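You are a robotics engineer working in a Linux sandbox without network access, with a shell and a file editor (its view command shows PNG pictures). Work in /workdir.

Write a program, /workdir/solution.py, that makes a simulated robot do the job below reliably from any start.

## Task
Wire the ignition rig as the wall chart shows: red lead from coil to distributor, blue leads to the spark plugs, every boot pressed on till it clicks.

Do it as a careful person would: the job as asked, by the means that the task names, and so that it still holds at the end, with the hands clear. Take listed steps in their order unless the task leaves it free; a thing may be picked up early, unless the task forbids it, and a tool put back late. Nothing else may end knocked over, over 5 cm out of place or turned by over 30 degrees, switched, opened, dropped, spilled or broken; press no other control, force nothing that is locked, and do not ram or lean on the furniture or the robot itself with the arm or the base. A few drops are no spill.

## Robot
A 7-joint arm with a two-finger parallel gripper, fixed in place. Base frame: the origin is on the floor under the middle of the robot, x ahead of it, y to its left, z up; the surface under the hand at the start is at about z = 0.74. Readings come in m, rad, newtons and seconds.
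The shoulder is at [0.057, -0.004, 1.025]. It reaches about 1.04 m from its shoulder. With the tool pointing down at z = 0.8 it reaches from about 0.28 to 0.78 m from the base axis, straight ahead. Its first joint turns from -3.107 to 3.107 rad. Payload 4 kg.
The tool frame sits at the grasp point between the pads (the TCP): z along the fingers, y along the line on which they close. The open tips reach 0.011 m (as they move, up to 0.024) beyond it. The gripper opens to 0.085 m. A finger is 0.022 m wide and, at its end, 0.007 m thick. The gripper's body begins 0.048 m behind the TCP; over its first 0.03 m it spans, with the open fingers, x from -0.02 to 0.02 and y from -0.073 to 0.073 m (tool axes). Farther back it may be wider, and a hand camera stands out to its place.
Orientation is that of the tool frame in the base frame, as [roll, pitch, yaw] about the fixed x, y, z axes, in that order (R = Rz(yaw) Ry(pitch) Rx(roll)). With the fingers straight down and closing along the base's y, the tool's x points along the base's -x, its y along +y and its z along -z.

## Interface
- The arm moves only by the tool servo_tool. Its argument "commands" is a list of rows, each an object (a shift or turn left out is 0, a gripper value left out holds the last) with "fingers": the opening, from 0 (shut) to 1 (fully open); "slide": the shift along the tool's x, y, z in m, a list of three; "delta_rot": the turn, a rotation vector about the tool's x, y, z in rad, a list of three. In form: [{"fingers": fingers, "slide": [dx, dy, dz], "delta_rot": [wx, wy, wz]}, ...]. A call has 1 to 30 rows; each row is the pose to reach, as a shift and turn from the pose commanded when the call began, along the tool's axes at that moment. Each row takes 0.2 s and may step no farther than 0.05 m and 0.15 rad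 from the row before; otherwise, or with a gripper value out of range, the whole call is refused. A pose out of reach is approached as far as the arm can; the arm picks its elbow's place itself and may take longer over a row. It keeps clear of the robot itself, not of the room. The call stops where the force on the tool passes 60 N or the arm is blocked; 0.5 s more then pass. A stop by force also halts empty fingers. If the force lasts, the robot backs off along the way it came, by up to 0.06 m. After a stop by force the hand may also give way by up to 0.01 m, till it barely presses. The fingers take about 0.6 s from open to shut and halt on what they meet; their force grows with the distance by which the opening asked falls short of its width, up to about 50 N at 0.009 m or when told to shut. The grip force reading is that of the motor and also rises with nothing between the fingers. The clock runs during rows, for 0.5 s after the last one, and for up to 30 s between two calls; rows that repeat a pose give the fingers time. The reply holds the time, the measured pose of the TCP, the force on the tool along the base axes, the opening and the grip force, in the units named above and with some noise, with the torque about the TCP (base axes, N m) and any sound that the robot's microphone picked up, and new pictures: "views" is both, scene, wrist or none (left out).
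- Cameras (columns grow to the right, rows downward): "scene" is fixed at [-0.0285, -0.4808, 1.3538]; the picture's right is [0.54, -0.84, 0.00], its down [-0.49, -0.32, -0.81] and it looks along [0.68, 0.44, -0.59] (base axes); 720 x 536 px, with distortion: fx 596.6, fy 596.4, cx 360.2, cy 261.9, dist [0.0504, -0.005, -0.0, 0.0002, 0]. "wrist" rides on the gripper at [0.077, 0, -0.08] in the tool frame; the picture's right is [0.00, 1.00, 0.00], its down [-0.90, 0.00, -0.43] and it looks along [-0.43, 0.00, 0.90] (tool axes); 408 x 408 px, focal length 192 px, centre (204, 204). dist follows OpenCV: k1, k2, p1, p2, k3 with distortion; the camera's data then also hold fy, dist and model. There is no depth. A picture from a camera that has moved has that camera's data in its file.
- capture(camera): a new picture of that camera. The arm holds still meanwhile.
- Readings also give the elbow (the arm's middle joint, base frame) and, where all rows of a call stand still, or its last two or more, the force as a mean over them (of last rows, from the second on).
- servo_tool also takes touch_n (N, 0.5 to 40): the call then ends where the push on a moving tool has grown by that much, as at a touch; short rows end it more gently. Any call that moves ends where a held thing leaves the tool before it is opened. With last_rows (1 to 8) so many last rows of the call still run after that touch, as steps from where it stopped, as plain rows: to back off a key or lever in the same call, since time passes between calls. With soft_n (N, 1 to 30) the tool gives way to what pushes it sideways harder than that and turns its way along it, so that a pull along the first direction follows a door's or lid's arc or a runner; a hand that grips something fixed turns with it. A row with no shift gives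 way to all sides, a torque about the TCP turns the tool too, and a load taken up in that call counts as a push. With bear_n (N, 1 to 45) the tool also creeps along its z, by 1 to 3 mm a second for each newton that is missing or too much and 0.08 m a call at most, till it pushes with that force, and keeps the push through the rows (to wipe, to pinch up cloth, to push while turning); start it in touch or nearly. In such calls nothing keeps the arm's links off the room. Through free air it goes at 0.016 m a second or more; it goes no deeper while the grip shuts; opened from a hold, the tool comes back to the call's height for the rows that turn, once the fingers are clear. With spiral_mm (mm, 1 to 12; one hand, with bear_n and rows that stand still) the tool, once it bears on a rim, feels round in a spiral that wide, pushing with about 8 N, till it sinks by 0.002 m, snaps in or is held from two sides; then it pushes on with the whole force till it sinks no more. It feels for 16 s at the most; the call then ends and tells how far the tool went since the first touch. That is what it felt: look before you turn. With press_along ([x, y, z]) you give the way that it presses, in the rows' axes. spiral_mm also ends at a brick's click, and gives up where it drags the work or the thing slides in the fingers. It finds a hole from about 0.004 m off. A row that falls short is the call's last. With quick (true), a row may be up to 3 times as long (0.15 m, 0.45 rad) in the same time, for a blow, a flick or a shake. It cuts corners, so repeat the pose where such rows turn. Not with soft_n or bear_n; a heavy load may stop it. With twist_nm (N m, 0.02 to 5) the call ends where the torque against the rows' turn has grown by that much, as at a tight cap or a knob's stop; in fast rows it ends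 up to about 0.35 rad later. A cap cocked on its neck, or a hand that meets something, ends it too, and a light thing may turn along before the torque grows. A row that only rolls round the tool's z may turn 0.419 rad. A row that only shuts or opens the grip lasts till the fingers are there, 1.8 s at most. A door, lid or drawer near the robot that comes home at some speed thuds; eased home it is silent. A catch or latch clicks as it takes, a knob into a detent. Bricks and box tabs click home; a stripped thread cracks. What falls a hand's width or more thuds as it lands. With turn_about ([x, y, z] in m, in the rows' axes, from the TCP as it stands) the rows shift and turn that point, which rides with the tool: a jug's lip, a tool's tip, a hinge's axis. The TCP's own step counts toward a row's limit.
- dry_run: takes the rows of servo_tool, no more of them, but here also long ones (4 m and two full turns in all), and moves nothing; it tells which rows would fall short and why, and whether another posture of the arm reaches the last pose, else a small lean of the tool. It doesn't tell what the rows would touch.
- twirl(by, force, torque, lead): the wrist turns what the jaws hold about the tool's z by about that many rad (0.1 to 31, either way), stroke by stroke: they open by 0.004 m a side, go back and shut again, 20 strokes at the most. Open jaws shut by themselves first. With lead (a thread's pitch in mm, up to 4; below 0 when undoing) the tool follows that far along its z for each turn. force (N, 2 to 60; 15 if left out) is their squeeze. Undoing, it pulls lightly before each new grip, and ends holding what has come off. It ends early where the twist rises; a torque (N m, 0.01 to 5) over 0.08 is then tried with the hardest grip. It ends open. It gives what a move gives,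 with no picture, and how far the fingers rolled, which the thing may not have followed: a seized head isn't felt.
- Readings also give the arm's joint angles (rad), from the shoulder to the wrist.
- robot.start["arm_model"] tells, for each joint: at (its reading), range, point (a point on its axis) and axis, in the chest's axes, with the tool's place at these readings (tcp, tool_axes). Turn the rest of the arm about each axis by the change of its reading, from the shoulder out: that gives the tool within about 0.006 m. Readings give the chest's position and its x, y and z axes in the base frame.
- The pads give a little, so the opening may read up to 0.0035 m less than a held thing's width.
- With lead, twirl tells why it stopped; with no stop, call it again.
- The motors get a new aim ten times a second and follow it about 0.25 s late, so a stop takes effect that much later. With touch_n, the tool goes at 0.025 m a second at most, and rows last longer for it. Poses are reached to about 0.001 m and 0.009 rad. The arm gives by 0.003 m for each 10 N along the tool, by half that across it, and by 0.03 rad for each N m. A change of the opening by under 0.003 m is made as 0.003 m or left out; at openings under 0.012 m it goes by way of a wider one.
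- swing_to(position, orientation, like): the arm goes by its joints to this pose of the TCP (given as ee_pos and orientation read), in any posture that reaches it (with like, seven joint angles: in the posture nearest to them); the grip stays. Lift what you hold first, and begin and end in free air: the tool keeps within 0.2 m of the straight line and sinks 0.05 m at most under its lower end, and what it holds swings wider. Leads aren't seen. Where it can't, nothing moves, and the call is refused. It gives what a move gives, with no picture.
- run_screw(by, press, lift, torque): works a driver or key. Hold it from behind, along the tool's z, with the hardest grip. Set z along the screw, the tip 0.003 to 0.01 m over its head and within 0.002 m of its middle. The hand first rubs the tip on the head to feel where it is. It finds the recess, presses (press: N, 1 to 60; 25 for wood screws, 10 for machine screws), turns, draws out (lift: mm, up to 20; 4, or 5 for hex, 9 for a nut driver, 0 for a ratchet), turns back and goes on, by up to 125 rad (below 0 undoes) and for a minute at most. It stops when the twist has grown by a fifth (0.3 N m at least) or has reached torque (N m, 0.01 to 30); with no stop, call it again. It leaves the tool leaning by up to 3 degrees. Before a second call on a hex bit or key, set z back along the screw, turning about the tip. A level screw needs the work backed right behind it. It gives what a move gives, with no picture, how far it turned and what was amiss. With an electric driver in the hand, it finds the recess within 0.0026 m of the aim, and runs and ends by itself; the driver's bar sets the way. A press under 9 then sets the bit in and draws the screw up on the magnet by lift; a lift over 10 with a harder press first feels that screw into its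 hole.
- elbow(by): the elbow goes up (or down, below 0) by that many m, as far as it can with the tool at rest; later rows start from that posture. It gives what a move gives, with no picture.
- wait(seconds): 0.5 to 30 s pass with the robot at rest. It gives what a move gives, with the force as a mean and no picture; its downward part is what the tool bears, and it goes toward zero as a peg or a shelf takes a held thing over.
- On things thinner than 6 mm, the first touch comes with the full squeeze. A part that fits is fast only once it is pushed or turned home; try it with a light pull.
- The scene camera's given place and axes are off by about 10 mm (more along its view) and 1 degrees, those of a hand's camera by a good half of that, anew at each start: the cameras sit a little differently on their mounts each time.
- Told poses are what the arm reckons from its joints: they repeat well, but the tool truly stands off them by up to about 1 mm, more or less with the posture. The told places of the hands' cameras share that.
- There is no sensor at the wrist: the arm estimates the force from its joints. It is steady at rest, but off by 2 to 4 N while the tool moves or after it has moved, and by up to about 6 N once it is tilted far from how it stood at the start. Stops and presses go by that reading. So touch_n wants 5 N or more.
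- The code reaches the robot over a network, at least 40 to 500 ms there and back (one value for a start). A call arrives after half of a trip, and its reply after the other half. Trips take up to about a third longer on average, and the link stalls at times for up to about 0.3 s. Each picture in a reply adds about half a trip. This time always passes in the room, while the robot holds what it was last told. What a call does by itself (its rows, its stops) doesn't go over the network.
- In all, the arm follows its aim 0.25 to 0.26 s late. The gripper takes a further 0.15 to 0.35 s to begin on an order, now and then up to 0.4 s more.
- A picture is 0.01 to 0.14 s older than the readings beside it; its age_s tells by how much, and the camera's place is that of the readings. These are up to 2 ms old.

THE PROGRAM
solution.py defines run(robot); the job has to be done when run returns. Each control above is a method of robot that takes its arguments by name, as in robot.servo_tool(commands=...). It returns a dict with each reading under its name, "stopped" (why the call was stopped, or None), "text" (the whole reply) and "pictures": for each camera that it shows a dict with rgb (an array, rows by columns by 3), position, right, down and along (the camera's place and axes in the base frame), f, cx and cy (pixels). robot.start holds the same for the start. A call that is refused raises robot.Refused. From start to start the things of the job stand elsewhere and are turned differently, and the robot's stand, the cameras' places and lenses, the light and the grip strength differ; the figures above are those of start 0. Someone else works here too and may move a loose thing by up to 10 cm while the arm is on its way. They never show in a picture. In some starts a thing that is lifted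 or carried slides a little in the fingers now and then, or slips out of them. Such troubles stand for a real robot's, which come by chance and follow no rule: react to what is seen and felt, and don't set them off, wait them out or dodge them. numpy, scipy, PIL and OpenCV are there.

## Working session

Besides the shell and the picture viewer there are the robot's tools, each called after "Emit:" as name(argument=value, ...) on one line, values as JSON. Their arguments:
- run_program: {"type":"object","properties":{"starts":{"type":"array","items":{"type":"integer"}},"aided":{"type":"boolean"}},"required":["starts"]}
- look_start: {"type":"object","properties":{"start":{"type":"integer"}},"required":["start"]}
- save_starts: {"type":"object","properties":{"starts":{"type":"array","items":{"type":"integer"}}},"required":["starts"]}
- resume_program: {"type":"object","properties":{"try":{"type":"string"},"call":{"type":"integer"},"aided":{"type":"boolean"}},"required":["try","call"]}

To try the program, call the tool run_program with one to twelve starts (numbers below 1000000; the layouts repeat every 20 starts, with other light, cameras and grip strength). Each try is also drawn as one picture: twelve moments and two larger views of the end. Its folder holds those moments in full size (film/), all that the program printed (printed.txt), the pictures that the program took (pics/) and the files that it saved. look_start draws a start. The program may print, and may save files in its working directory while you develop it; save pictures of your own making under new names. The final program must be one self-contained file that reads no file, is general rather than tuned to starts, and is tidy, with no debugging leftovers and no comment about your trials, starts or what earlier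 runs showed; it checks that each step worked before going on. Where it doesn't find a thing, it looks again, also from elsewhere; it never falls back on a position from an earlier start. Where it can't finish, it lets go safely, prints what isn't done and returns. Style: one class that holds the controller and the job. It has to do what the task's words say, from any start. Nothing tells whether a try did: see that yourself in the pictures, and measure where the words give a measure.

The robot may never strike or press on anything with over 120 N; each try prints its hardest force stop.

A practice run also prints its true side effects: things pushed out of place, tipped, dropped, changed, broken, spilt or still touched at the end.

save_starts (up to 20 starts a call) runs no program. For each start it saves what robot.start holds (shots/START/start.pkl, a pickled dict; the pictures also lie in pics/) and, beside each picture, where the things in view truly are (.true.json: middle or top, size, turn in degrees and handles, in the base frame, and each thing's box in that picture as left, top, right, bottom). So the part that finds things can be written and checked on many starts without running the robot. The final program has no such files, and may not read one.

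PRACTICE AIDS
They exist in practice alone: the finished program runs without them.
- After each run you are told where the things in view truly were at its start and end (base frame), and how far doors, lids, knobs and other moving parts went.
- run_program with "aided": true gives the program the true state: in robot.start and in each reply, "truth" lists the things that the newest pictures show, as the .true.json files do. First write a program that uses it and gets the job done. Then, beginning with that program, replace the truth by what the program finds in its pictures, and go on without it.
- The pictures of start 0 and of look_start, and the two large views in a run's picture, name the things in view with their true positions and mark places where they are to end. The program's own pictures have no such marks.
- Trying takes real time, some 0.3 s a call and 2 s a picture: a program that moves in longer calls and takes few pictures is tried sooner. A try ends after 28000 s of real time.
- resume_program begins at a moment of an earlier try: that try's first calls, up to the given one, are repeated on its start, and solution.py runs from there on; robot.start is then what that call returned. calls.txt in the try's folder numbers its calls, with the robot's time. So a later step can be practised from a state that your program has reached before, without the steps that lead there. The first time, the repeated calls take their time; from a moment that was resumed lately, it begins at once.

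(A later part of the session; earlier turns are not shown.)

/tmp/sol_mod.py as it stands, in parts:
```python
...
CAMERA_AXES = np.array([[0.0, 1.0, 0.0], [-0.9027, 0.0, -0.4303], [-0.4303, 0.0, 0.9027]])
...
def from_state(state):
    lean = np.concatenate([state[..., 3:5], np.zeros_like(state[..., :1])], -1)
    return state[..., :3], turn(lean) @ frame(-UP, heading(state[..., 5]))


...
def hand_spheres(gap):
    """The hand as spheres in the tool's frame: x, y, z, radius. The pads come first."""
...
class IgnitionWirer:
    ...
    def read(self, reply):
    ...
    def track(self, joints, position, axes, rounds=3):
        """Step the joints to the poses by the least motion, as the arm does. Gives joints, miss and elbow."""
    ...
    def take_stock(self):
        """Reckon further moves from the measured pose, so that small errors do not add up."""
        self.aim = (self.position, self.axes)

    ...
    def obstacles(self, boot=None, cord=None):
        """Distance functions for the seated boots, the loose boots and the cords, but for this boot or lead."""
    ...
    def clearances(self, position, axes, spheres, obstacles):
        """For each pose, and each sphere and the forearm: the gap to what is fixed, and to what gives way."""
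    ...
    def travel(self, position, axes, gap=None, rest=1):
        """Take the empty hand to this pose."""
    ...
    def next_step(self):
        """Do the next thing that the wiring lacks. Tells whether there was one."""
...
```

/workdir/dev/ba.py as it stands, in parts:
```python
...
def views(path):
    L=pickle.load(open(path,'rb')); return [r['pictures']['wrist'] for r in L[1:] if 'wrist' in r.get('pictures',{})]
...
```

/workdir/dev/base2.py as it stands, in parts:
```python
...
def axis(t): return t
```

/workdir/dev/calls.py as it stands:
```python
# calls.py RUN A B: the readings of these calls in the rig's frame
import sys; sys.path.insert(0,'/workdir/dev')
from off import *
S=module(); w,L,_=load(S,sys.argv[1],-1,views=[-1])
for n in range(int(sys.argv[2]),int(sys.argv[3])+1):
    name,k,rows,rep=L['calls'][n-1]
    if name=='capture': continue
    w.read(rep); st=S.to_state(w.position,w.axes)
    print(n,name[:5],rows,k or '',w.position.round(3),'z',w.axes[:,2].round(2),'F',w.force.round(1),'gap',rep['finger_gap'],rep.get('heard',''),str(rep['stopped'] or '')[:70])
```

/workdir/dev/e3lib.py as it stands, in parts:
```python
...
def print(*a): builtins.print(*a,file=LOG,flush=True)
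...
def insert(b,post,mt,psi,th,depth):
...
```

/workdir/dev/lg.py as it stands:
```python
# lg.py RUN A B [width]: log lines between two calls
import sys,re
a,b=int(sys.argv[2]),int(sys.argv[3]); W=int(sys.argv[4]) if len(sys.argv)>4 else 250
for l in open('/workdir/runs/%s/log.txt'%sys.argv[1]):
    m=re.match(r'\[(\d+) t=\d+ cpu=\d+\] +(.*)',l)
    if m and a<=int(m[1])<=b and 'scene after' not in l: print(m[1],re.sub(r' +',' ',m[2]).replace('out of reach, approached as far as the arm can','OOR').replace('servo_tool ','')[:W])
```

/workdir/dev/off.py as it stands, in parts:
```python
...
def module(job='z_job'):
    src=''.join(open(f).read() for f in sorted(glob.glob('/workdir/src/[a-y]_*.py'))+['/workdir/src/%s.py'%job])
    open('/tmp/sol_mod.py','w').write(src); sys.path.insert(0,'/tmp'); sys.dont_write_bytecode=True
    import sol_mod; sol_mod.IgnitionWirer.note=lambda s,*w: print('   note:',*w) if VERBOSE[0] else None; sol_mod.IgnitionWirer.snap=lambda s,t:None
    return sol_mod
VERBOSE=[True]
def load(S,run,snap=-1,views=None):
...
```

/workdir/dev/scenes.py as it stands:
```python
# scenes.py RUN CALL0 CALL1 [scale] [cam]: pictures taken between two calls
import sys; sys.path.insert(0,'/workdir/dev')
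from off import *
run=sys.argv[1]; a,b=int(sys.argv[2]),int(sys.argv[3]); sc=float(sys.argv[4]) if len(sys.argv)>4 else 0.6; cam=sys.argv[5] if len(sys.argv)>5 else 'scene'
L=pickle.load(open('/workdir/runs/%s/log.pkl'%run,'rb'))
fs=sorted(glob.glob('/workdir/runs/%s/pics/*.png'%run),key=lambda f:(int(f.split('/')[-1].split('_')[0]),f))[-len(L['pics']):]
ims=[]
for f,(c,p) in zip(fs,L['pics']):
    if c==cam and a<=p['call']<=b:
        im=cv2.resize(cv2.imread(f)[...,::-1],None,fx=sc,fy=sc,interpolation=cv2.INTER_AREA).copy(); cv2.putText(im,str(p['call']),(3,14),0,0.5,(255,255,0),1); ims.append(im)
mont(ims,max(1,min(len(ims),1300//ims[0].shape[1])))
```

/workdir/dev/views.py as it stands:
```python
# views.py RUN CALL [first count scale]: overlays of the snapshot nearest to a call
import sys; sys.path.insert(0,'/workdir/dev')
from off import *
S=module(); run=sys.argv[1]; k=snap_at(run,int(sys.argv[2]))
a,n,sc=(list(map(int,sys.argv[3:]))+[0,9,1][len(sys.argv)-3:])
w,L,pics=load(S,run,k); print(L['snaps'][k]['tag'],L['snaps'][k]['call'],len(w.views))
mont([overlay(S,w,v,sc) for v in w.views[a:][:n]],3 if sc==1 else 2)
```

View /tmp/m.png

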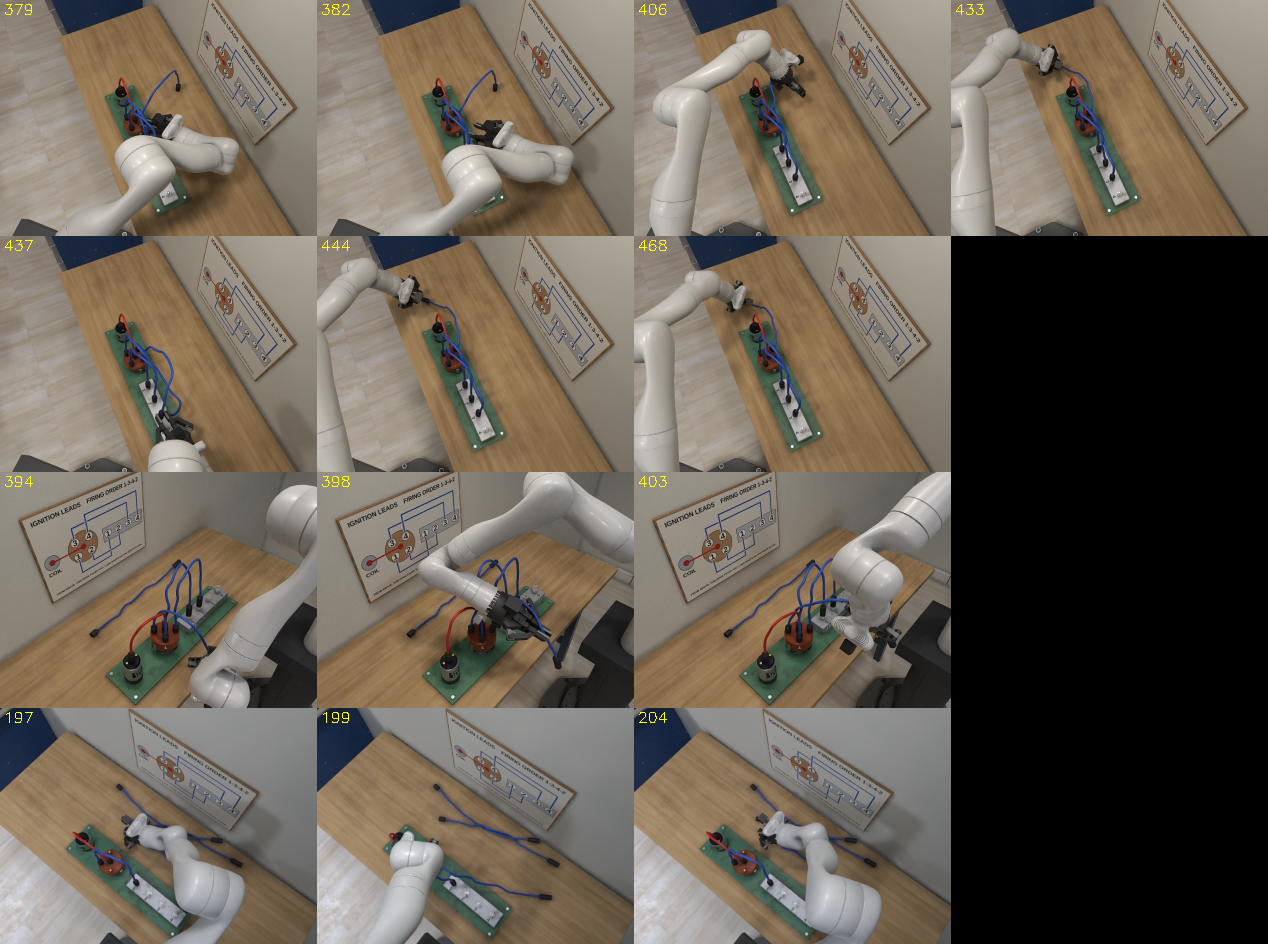

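```bash
cd /workdir; for x in "017_start39 399 405" "016_start27 238 243" "017_start36 425 433" "016_start26 294 302" "017_start44 342 386"; do set -- $x; echo "== $1"; python3 dev/lg.py $1 $2 $3 170 | grep -v "closed\|seat\|choice"; python3 dev/calls.py $1 $2 $3 | cut -c1-100 | head -7; done; python3 dev/views.py 017_start39 405 3 6; cp /tmp/m.png /tmp/a.png;  python3 dev/scenes.py 017_start44 330 360 0.44; python3 -c "
import cv2,numpy as np
ims=[cv2.imread('/tmp/%s.png'%n) for n in 'am']; W=max(i.shape[1] for i in ims)
cv2.imwrite('/tmp/m.png',np.vstack([np.pad(i,((0,0),(0,W-i.shape[1]),(0,0))) for i in ims]))"
```

```text
== 017_start39
399 leads [('red', 0.51, ['coil', 'centre tower']), ('blue', 0.57, ['tower 1', 'plug 1']), ('blue', 0.56, ['tower 2', 'plug 2']), ('blue', 0.62, ['tower 3', 'plug 3']), ('blu
399 plan plug 4 [-0.1589 0.2264 0.742 ] [-0.0066 0.0045 -1. ] risk 1.1 grip 0.95 slant 42.0 side 1.0 depth 0.011 gap 0.036 e0 -119.0 e1 [30.] spin [-211.] swing -124.0
399 route 1.87 0.0 1.0 [-0.6 0.3 -0. 1.5 -0.3 1.1 2.7] [-0.2 1.1 0.4 0.8 -0.7 1.4 0.2] top 1.05
402 route 1.11 2.07 0.0 [-0.2 1.1 0.4 0.8 -0.7 1.4 0.2] [ 0.3 1.2 0.8 0.9 -0.3 1.1 -0.3] top 0.82
405 refit -0.37 there -1.47 moved 2.3 turned 1.2 doubt 2.5
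405 TROUBLE the boot is not where it was
400 servo 12  [0.073 0.093 1.011] z [-0.27 -0.01 -0.96] F [-2.1  0.   1.3] gap 0.0852  
401 servo 11  [-0.059  0.16   0.805] z [-0.24 -0.18 -0.95] F [ 0.6 -1.   2.4] gap 0.0852  
403 servo 10  [-0.159  0.15   0.809] z [ 0.18  0.37 -0.91] F [ 0.9 -1.1  0.1] gap 0.0852  
404 elbow 0 {'by': 0.3} [-0.159  0.151  0.809] z [ 0.18  0.37 -0.91] F [-0.3  1.   0.6] gap 0.0852  
== 016_start27
238 leads [('red', 0.53, ['coil', 'centre tower']), ('blue', 0.51, ['tower 1', 0.43]), ('blue', 0.73, [0.73, 0.83]), ('blue', 0.72, [0.79, 0.66]), ('blue', 0.72, [0.78, 0.7])
238 plan plug 1 [0.0593 0.1618 0.7429] [ 0.0003 0.0097 -1. ] risk 0.59 grip 0.56 slant 60.0 side -1.0 depth 0.011 gap 0.036 e0 -17.0 e1 [-110.] spin [-93.] swing -42.0
238 route 1.41 0.05 1.0 [ 0.7 0.5 0.4 1.4 -0.3 1.4 0.3] [ 0. 0.8 0.3 2.2 -1.4 1.2 1.6] top 1.01
240 route 1.86 0.98 0.0 [ 0. 0.8 0.3 2.2 -1.4 1.2 1.6] [ 0.9 1. 0.5 1.2 -0.4 1.4 -0.7] top 1.03
243 refit -0.29 there -0.64 moved 3.2 turned 1.0 doubt 2.02
243 TROUBLE the boot is not where it was
239 servo 16  [0.079 0.07  0.829] z [-0.83  0.01 -0.56] F [-1.1 -2.1 -1. ] gap 0.085  
241 servo 12  [0.019 0.076 1.018] z [-0.26 -0.22 -0.94] F [-3.1  0.3 -1. ] gap 0.085  
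242 servo 11  [-0.039  0.114  0.798] z [ 0.16 -0.27 -0.95] F [-2.2 -1.5  0.7] gap 0.085  
== 017_start36
425 leads [('red', 0.42, ['coil', 'centre tower']), ('blue', 0.59, ['tower 1', 'plug 1']), ('blue', 0.56, ['tower 2', 'plug 2']), ('blue', 0.55, ['tower 3', 'plug 3']), ('blu
425 plan plug 4 [-0.1187 0.1853 0.7416] [ 0.0743 -0.207 -0.9755] risk 1.61 grip 1.36 slant 34.0 side 1.0 depth 0.011 gap 0.036 e0 -100.0 e1 [60.] spin [-200.] swing -120.0
425 route 1.89 0.0 0.6 [ 0.9 0.5 0.5 1.7 0.6 1.1 -1.8] [ 0.2 1.1 0.4 0.9 -0. 0.9 -2.1] top 1.09
427 route 2.19 0.81 0.0 [ 0.2 1.1 0.4 0.9 -0.1 0.9 -2.1] [-0.4 1.1 -0.2 0.8 -0.2 1.3 -0.2] top 1.05
429 refit 0.39 there 0.21 moved 0.7 turned 1.8 doubt 0.25
429 plan plug 4 [-0.1171 0.1849 0.7419] [ 0.1112 -0.2212 -0.9689] risk 1.44 grip 1.19 slant 34.0 side 1.0 depth 0.011 gap 0.036 e0 -103.0 e1 [50.] spin [-207.] swing -119.0
429 route 2.14 2.54 0.0 [-0.4 1.1 -0.2 0.8 -0.2 1.3 -0.2] [-0. 1.1 -0.2 0.8 0.7 1.2 1.8] top 0.95
432 refit 0.22 there -1.47 moved 0.1 turned 0.9 doubt 0.25
433 TROUBLE the boot is not where it was
426 servo 16  [-0.217  0.145  0.816] z [-0.02  0.4  -0.92] F [ 1.3  0.  -0.5] gap 0.0853  
428 servo 21  [-0.066  0.153  0.804] z [-0.28 -0.2  -0.94] F [0.2 0.2 0.2] gap 0.0853  
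430 servo 18  [-0.153  0.171  0.949] z [-0.21  0.19 -0.96] F [-0.4 -0.1 -1.2] gap 0.0365  
431 servo 17  [-0.137  0.146  0.812] z [ 0.22  0.35 -0.91] F [-0.5  1.  -0.3] gap 0.0365  
== 016_start26
294 leads [('red', 0.49, ['coil', 'centre tower']), ('blue', 0.62, ['tower 1', 'plug 1']), ('blue', 0.57, ['tower 2', 0.54]), ('blue', 0.8, [0.7, 0.84]), ('blue', 0.76, [0.69
294 plan plug 2 [0.0353 0.2012 0.7418] [ 0.0949 0.1568 -0.9831] risk 0.75 grip 0.51 slant 70.0 side -1.0 depth 0.011 gap 0.036 e0 9.0 e1 [-110.] spin [-119.] swing -62.0
294 route 1.38 0.0 1.0 [-1.1 0.8 -0.2 1.4 -0.8 1.4 1.1] [-0.6 0.8 0.1 1.7 -0.9 0.8 0.2] top 0.98
296 route 1.75 1.15 0.0 [-0.6 0.8 0.1 1.7 -0.9 0.8 0.2] [ 0. 1.2 0.6 0.7 -0.3 1.6 -1.1] top 0.96
299 refit -0.04 there -0.07 moved 1.2 turned 5.5 doubt 1.39
299 plan plug 2 [0.0352 0.2004 0.741 ] [ 0.087 0.1281 -0.9879] risk 0.91 grip 0.37 slant 42.0 side 1.0 depth 0.011 gap 0.036 e0 16.0 e1 [-10.] spin [-26.] swing -62.0
299 route 1.89 0.19 0.0 [ 0. 1.2 0.4 0.7 -0.2 1.6 -1.1] [-0.7 1. 0.1 1.3 -0.8 1.1 -0.8] top 0.97
301 refit -0.4 there -1.44 moved 0.5 turned 4.3 doubt 1.34
302 TROUBLE the boot is not where it was
295 servo 13  [0.07  0.114 0.817] z [-0.52 -0.02 -0.85] F [-1.7  0.7 -0.4] gap 0.0851  
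297 servo 18  [-0.047  0.141  0.799] z [ 0.29 -0.13 -0.95] F [-0.4 -1.   1.7] gap 0.0851  
298 elbow 0 {'by': 0.3} [-0.048  0.141  0.799] z [ 0.29 -0.13 -0.95] F [-1.3 -1.   1.4] gap 0.0851  
300 servo 22  [0.087 0.208 0.804] z [-0.58 -0.08 -0.81] F [-1.7  0.9 -0.6] gap 0.0365  
== 017_start44
342 pressed tower 3 True [-0.3 -0.5 0.6] [ 1.8 -2. 9.9] 0.0177
347 route 1.83 1.24 0.0 [-1. 1. 0.4 0.9 -0.7 1.7 -0.6] [-0.4 0.5 0. 1.4 0.4 1.5 -1.2] top 1.06
351 route 1.23 0.0 1.0 [-0.5 0.5 -0.2 1.3 0.5 1.6 -1.3] [-0.3 0.8 -0.2 1.2 0.7 1.7 -1.5] top 1.04
353 route 1.25 0.0 1.0 [-0.3 0.8 -0.2 1.2 0.7 1.7 -1.5] [-0.2 0.5 -0.3 1.9 1. 1.4 -1.4] top 0.99
355 route 1.96 0.0 1.0 [-0.2 0.5 -0.3 1.9 1. 1.4 -1.4] [-1.3 0.6 -0.2 1. -0.1 1.6 -0. ] top 1.13
357 route 1.47 0.0 1.0 [-1.4 0.6 -0.4 1. -0. 1.6 -0.1] [-2.5 0.6 -0.7 1.9 -0.5 1. 1.5] top 1.07
360 route 1.18 0.0 1.0 [-2.2 0.5 -0.2 1.9 -0.8 1.1 1.7] [-2. 0.5 -0.3 1.9 -0.6 1.3 1.7] top 0.98
362 leads [('red', 0.51, ['coil', 'centre tower']), ('blue', 0.45, ['tower 1', 'plug 1']), ('blue', 0.51, ['tower 2', 'plug 2']), ('blue', -0.04, ['tower 3', -0.74]), ('blue'
362 route 2.46 0.0 0.4 [-2. 0.5 -0.3 1.8 -0.6 1.3 1.7] [-0.6 0.5 -0.6 1.8 0.8 1.3 1.1] top 1.09
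366 route 1.06 0.0 1.0 [-0.6 0.5 -0.5 1.8 0.8 1.3 1.2] [-0.6 0.7 -0.5 1.3 0.6 1.6 1.5] top 0.95
368 leads [('red', 0.54, ['coil', 'centre tower']), ('blue', 0.49, ['tower 1', 'plug 1']), ('blue', 0.52, ['tower 2', 'plug 2']), ('blue', 0.13, ['tower 3', -0.85]), ('blue',
368 route 1.22 0.0 1.0 [-0.5 0.7 -0.5 1.3 0.6 1.6 1.5] [-0.5 0.4 -0.6 1.7 0.8 1.5 1.6] top 1.03
371 route 1.5 0.0 1.0 [-0.4 0.3 -0.4 1.7 0.7 1.4 1.6] [-0.8 0.4 -0.1 1.2 0.3 1.6 1.5] top 1.1
373 route 1.28 0.0 1.0 [-0.7 0.4 -0.1 1.2 0.3 1.6 1.5] [-0.6 0.7 -0.1 0.7 0.4 1.7 1.6] top 1.1
375 route 1.51 0.01 1.0 [-0.6 0.7 -0.1 0.7 0.4 1.7 1.6] [-1.5 0.5 -0.2 1.3 -0.1 1.6 2.4] top 1.08
377 route 1.33 0.0 1.0 [-1.5 0.5 -0.2 1.3 -0.1 1.6 2.4] [-1.8 0.6 -0.1 1.5 -0.6 1.5 2. ] top 1.02
379 route 1.46 0.0 1.0 [-1.8 0.6 -0.1 1.5 -0.6 1.5 2. ] [-1.1 0.3 0.1 1.4 -0.3 1.5 0.6] top 1.09
381 leads [('red', 0.5, ['coil', 'centre tower']), ('blue', 0.56, ['tower 1', 'plug 1']), ('blue', 0.59, ['tower 2', 'plug 2']), ('blue', 0.39, ['tower 3', -0.59]), ('blue', 
381 route 1.93 0.0 1.0 [-1.1 0.3 0.1 1.4 -0.3 1.5 0.6] [-0.2 0.5 -0.1 1.7 0.7 1.3 0.5] top 1.15
383 route 1.62 0.0 1.0 [-0.2 0.5 -0.1 1.7 0.7 1.3 0.5] [-0.3 0.5 0.4 1.6 -0.2 1.2 -1.6] top 0.97
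386 leads [('red', 0.53, ['coil', 'centre tower']), ('blue', 0.57, ['tower 1', 'plug 1']), ('blue', 0.57, ['tower 2', 'plug 2']), ('blue', 0.4, ['tower 3', -0.48]), ('blue', 
386 plan plug 3 [-0.0198 -0.1698 0.6401] [ 0.0278 -0.1558 -0.9874] risk inf grip inf slant 28.0 side 1.0 depth 0.005 gap 0.036 e0 -80.0 e1 [] spin [] swing 65.0
386 move? gain 2.33 before 7.0 blue [-0.0198 -0.1698 0.6401] overhang 0.14600000000000002 risk 0.97 gap 0.046 slant 90.0 depth 0.011 to [0.16 0.185] [-0.0896 0.0226]
386 relocate
386 route 1.72 0.0 1.0 [-0.3 0.5 0.4 1.6 -0.2 1.2 -1.6] [-0.2 0.8 -0.1 1.6 0.5 1.3 0.4] top 0.97
342 servo 7  [-0.085  0.036  0.857] z [-0.2  -0.53 -0.83] F [ 1.8 -2.   9.9] gap 0.0177 snap 
343 servo 1  [-0.085  0.036  0.857] z [-0.19 -0.53 -0.83] F [ 0.1  0.2 -1.6] gap 0.0177  
345 servo 1  [-0.085  0.036  0.857] z [-0.19 -0.53 -0.83] F [ 0.1  0.3 -2. ] gap 0.0288  
346 servo 6  [-0.069  0.077  0.88 ] z [-0.19 -0.53 -0.83] F [-1.6 -1.  -1.1] gap 0.0288  
348 servo 13  [-0.084 -0.075  1.053] z [-0.16 -0.39 -0.91] F [ 0.9 -0.4 -1.9] gap 0.0288  
349 servo 12  [-0.077 -0.067  1.038] z [ 0.34  0.28 -0.9 ] F [ 0.6  1.4 -1.8] gap 0.0288  
350 servo 1  [-0.077 -0.067  1.038] z [ 0.34  0.28 -0.9 ] F [ 0.6  1.4 -1.8] gap 0.0849  
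trouble 405 8
```

View /tmp/m.png

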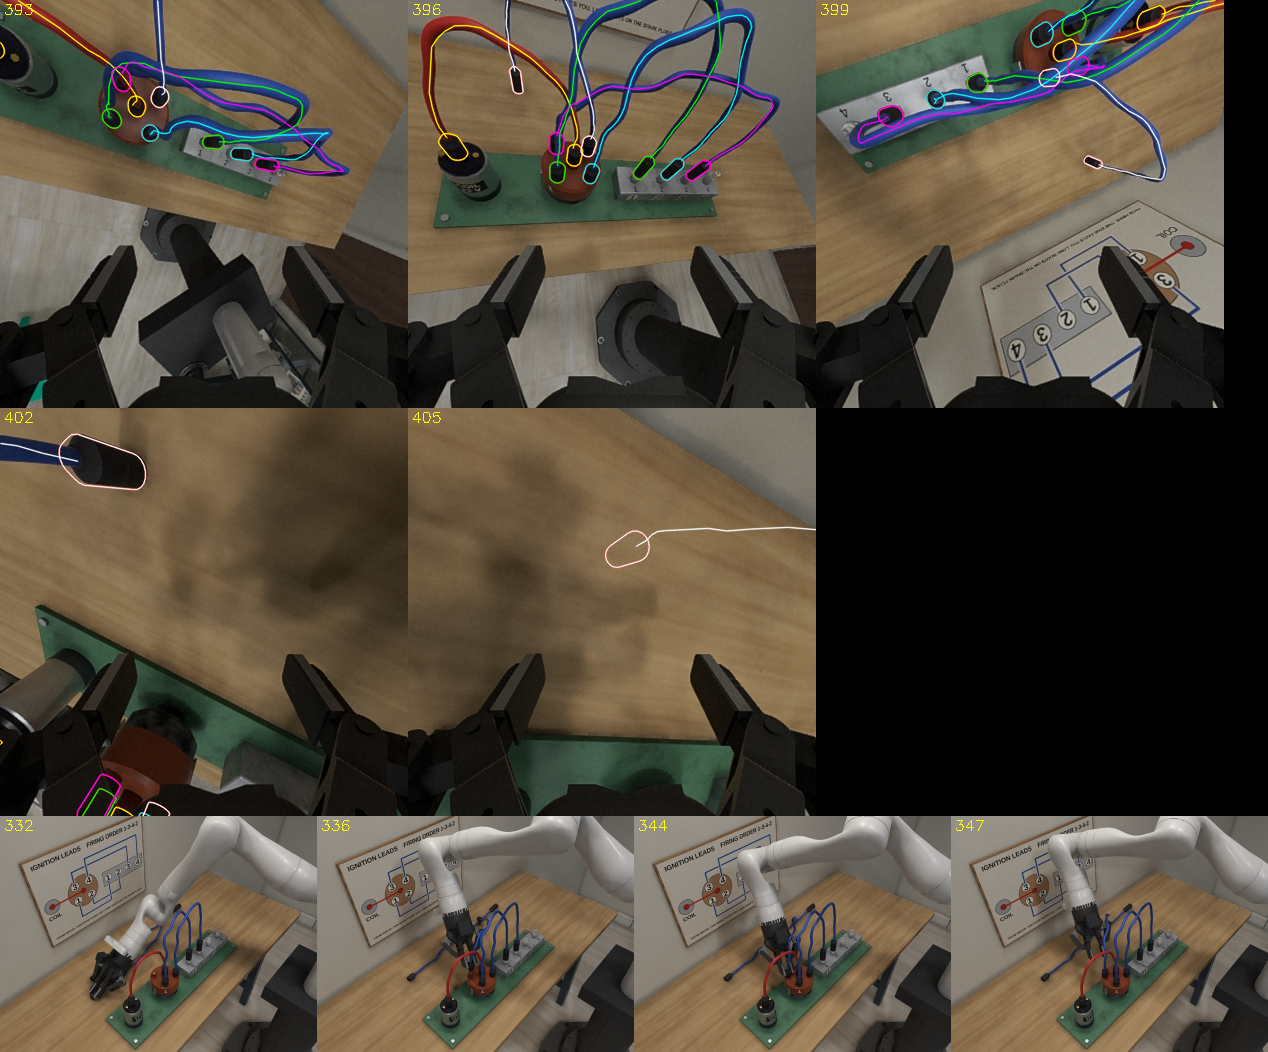

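```bash
cd /workdir; cat > dev/t_route.py <<'E'
# t_route.py: replan the logged empty-hand routes that had a risk; report the least cord clearance
import sys,re; sys.path.insert(0,'/workdir/dev')
from off import *
from scipy.spatial.transform import Rotation as R
S=module(); VERBOSE[0]=False; res=[]
for d in sorted(glob.glob('/workdir/runs/01[67]_*/log.pkl')):
    run=d.split('/')[-2]; L=pickle.load(open(d,'rb')); lines=open(d[:-3]+'txt').read().split('\n')
    for l in lines:
        m=re.match(r'\[(\d+) .*? route (\S+) (\S+) ',l)
        if not m or not 0.6<float(m[3])<50: continue
        n=int(m[1]); calls=L['calls']
        if 'touch_n' in calls[n][1] or calls[n][0]!='servo_tool': continue
        e=n
        while calls[e+1][0]=='servo_tool' and calls[e+1][2]>=10 and calls[e][2]>=11: e+=1
        ks=[i for i,s in enumerate(L['snaps']) if s['call']<=n]
        if not ks or L['snaps'][ks[-1]]['tag']!='survey': continue
        w,_,_=load(S,run,ks[-1],views=[-1]); w.read(calls[e][3]); goal=(w.position,w.axes); g=calls[e][3]['finger_gap']; w.read(calls[n-1][3]); w.take_stock(); w.gap=calls[n-1][3]['finger_gap']
        out=[]
        w.follow=lambda r,**k:(out.append(r),True)[1]; w.raise_elbow=lambda:None
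        t=time.time()
        try: w.travel(*goal,gap=g)
        except S.Trouble: print(run,n,'none'); continue
        hard,soft=w.clearances(*S.from_state(out[0]),S.hand_spheres(max(g,w.gap)),w.obstacles())
        res.append((soft.min(),min(soft[0].min(),soft[-1].min()),time.time()-t))
        if len(sys.argv)>1: print(run,n,m[3],'soft %.3f ends %.3f top %.2f %.1fs'%(res[-1][0],res[-1][1],out[0][:,2].max(),res[-1][2]))
r=np.array(res); print(len(r),'contact',(r[:,0]<np.minimum(r[:,1]-0.002,0.002)).sum(),'near',(r[:,0]<np.minimum(r[:,1]-0.002,0.01)).sum(),'median',np.median(r[:,0]).round(4),'time',r[:,2].mean().round(1))
E
python3 dev/t_route.py v
```

```text
Traceback (most recent call last):
  File "/workdir/dev/t_route.py", line 17, in <module>
    w,_,_=load(S,run,ks[-1],views=[-1]); w.read(calls[e][3]); goal=(w.position,w.axes); g=calls[e][3]['finger_gap']; w.read(calls[n-1][3]); w.take_stock(); w.gap=calls[n-1][3]['finger_gap']
                                                                                                                     ~~~~~~^^^^^^^^^^^^^^^
  File "/tmp/sol_mod.py", line 257, in read
    self.position = (np.array(reply["ee_pos"]) - self.origin) @ self.rig_axes
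                              ~~~~~^^^^^^^^^^
KeyError: 'ee_pos'
```

```bash
cd /workdir; python3 - <<'E'
s=open('/workdir/dev/t_route.py').read()
s=s.replace("        e=n\n","        e=n; prev=max(i for i in range(n) if 'ee_pos' in calls[i][3])\n").replace("calls[n-1][3]","calls[prev][3]")
open('/workdir/dev/t_route.py','w').write(s)
E
python3 dev/t_route.py v
```

```text
016_start26 296 1.15 soft -0.009 ends 0.025 top 1.08 1.2s
016_start27 240 0.98 soft 0.015 ends 0.026 top 1.03 1.2s
017_start36 427 0.81 soft 0.017 ends 0.027 top 1.05 1.2s
017_start39 402 2.07 soft -0.029 ends 0.028 top 0.83 0.8s
017_start47 453 2.12 soft 0.019 ends 0.036 top 0.99 1.1s
5 contact 2 near 2 median 0.0145 time 1.1
```

```bash
cd /workdir; cat > dev/t_route.py <<'E'
# t_route.py: play inspect + approach offline at recorded surveys; report the least cord clearance of the routes
import sys,re; sys.path.insert(0,'/workdir/dev')
from off import *
S=module(); VERBOSE[0]=False; res=[]; looks=[]
cases=[]
for d in sorted(glob.glob('/workdir/runs/01[67]_*/log.pkl')):
    run=d.split('/')[-2]; sn=pickle.load(open(d,'rb'))['snaps']
    for i,s in enumerate(sn[:-1]):
        if s['tag']=='survey' and sn[i+1]['tag']!='survey':
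            half=[c for c in s['model'][0] if c.boots[0].post and not c.boots[1].post]
            if half and half[0].colour=='blue' and half[0].boots[1].axis[2]<-0.85: cases.append((run,i))
            elif not half and len(s['seated'])==6 and len(cases)%2: cases.append((run,i))
class Done(Exception): pass
for run,i in cases[:int(sys.argv[1])]:
    w,_,_=load(S,run,i,views=[-1]); w.seated=list(w.seated); t=time.time(); mine=[]
    def follow(r,gap=None,**k):
        P,A=S.from_state(np.reshape(r,(-1,6))); q=w.joints[None]
        hard,soft=w.clearances(P,A,S.hand_spheres(max(gap or 0,w.gap)),w.obstacles())
        mine.append((soft.min(),min(soft[0].min(),soft[-1].min()),len(P)))
        for p,a in zip(P,A): q=w.track(q,p[None],a[None])[0]
        w.joints=q[0]; w.position,w.axes=P[-1],A[-1]; w.gap=gap or w.gap; return True
    w.follow=follow; w.raise_elbow=lambda:None; w.unwind=lambda:None; w.refit=lambda *a:None; w.made=0
    def tv():
        w.made+=1
        if w.made==3: raise Done
        eye=w.position+w.axes@S.CAMERA; w.views.append(S.Record(position=eye,axes=S.CAMERA_AXES@w.axes.T)); looks.append(w.position[2])
    w.take_view=tv
    def rel(m): raise Done
    w.relocate=rel
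    try: w.next_step()
    except (Done,S.Trouble): pass
    res+=mine
    if len(sys.argv)>2: print(run,i,' '.join('%.3f/%.3f'%m[:2] for m in mine),'%.0fs'%(time.time()-t))
r=np.array(res); print(len(cases),len(r),'contact',(r[:,0]<np.minimum(r[:,1]-0.002,0.002)).sum(),'near',(r[:,0]<np.minimum(r[:,1]-0.002,0.01)).sum(),'median',np.median(r[:,0]).round(4),'cpu',round(time.process_time()))
E
python3 dev/t_route.py 40 v
```

```text
016_start20 6 0.022/0.027 0.025/0.025 0.025/0.025 2s
016_start20 12 0.027/0.038 0.038/0.038 0.030/0.051 2s
016_start23 8 0.026/0.026 0.026/0.026 0.022/0.026 2s
016_start23 14 0.030/0.042 0.032/0.032 0.032/0.032 2s
016_start26 15 0.040/0.040 0.027/0.030 0.030/0.030 2s
016_start26 18 0.026/0.026 0.007/0.026 0.025/0.026 2s
016_start26 26 0.027/0.049 0.049/0.049 0.026/0.056 2s
016_start27 15 0.020/0.027 0.027/0.027 0.022/0.022 2s
016_start27 17 0.026/0.026 0.026/0.026 0.021/0.024 2s
016_start27 20 0.031/0.050 0.022/0.028 0.020/0.020 3s
016_start28 11 0.019/0.038 0.019/0.033 0.024/0.033 2s
016_start28 13 0.031/0.031 0.030/0.031 0.036/0.037 1s
016_start29 18 0.036/0.037 0.026/0.030 0.024/0.026 2s
016_start29 20  1s
016_start30 23 0.021/0.027 0.022/0.027 0.024/0.027 2s
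016_start30 31  1s
016_start31 6 0.025/0.035 0.021/0.035 0.027/0.037 2s
016_start31 10  2s
016_start31 30 0.027/0.027 0.027/0.027 0.022/0.033 2s
016_start32 15 0.030/0.030 0.030/0.030 0.018/0.023 3s
017_start34 9 0.021/0.033 0.022/0.028 0.024/0.024 3s
017_start34 15 0.027/0.051 0.048/0.051 0.041/0.056 2s
017_start36 11 0.042/0.042 0.042/0.042 0.041/0.049 2s
017_start36 13  1s
017_start36 23 0.028/0.028 0.021/0.028 -0.020/0.004 4s
017_start37 16 0.022/0.034 0.031/0.031 0.030/0.030 2s
017_start39 18 0.019/0.030 0.019/0.029 0.018/0.018 2s
017_start44 10 0.052/0.053 0.025/0.030 0.027/0.030 2s
017_start44 22  2s
017_start44 25 0.031/0.031 0.023/0.031 0.019/0.020 3s
017_start45 11 0.040/0.041 0.011/0.026 0.026/0.026 3s
017_start45 13 0.029/0.056 0.033/0.033 0.029/0.032 1s
017_start47 12 0.023/0.026 0.023/0.026 0.016/0.016 3s
017_start47 18 0.029/0.032 0.025/0.032 0.037/0.038 2s
017_start51 27 0.035/0.035 0.020/0.035 0.020/0.042 2s
35 90 contact 1 near 2 median 0.0261 cpu 71
```

```bash
cd /workdir && ls && ls dev && wc -l src/*.py && cat final.sh build.sh
```

```text
__pycache__
build.sh
dev
final.sh
pics
runs
shots
solution.py
src
src_013
start0
ba.pkl
ba.py
base.py
base2.py
calls.py
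cam.py
coarse.npy
coarse.py
e1.py
e2.py
e3.py
e3lib.py
e4.py
ed.py
fake.py
kin.py
lg.py
lib.py
m2.py
meas.py
mont.py
off.py
scenes.py
solution_014.py
solution_016.py
solution_017.py
sum.py
t_leads.py
t_move.py
t_route.py
views.py
zoom.py
  236 src/a_head.py
  281 src/b_motion.py
  223 src/c_calib.py
  258 src/d_leads.py
   42 src/debug.py
  260 src/e_handle.py
  161 src/f_room.py
  115 src/z_job.py
   13 src/z_survey.py
   17 src/z_test.py
 1606 total
#!/bin/bash
# the job without the development hooks
cd /workdir
cat src/[a-y]_*.py src/z_job.py | grep -v 'self\.note(\|self\.snap(\|self\.predicted' > ${1:-solution.py}
python3 -m py_compile ${1:-solution.py} && wc -l ${1:-solution.py}
#!/bin/bash
cd /workdir
cat src/[a-y]_*.py src/${1:-z_job}.py src/debug.py > solution.py
python3 -m py_compile solution.py && wc -l solution.py
```

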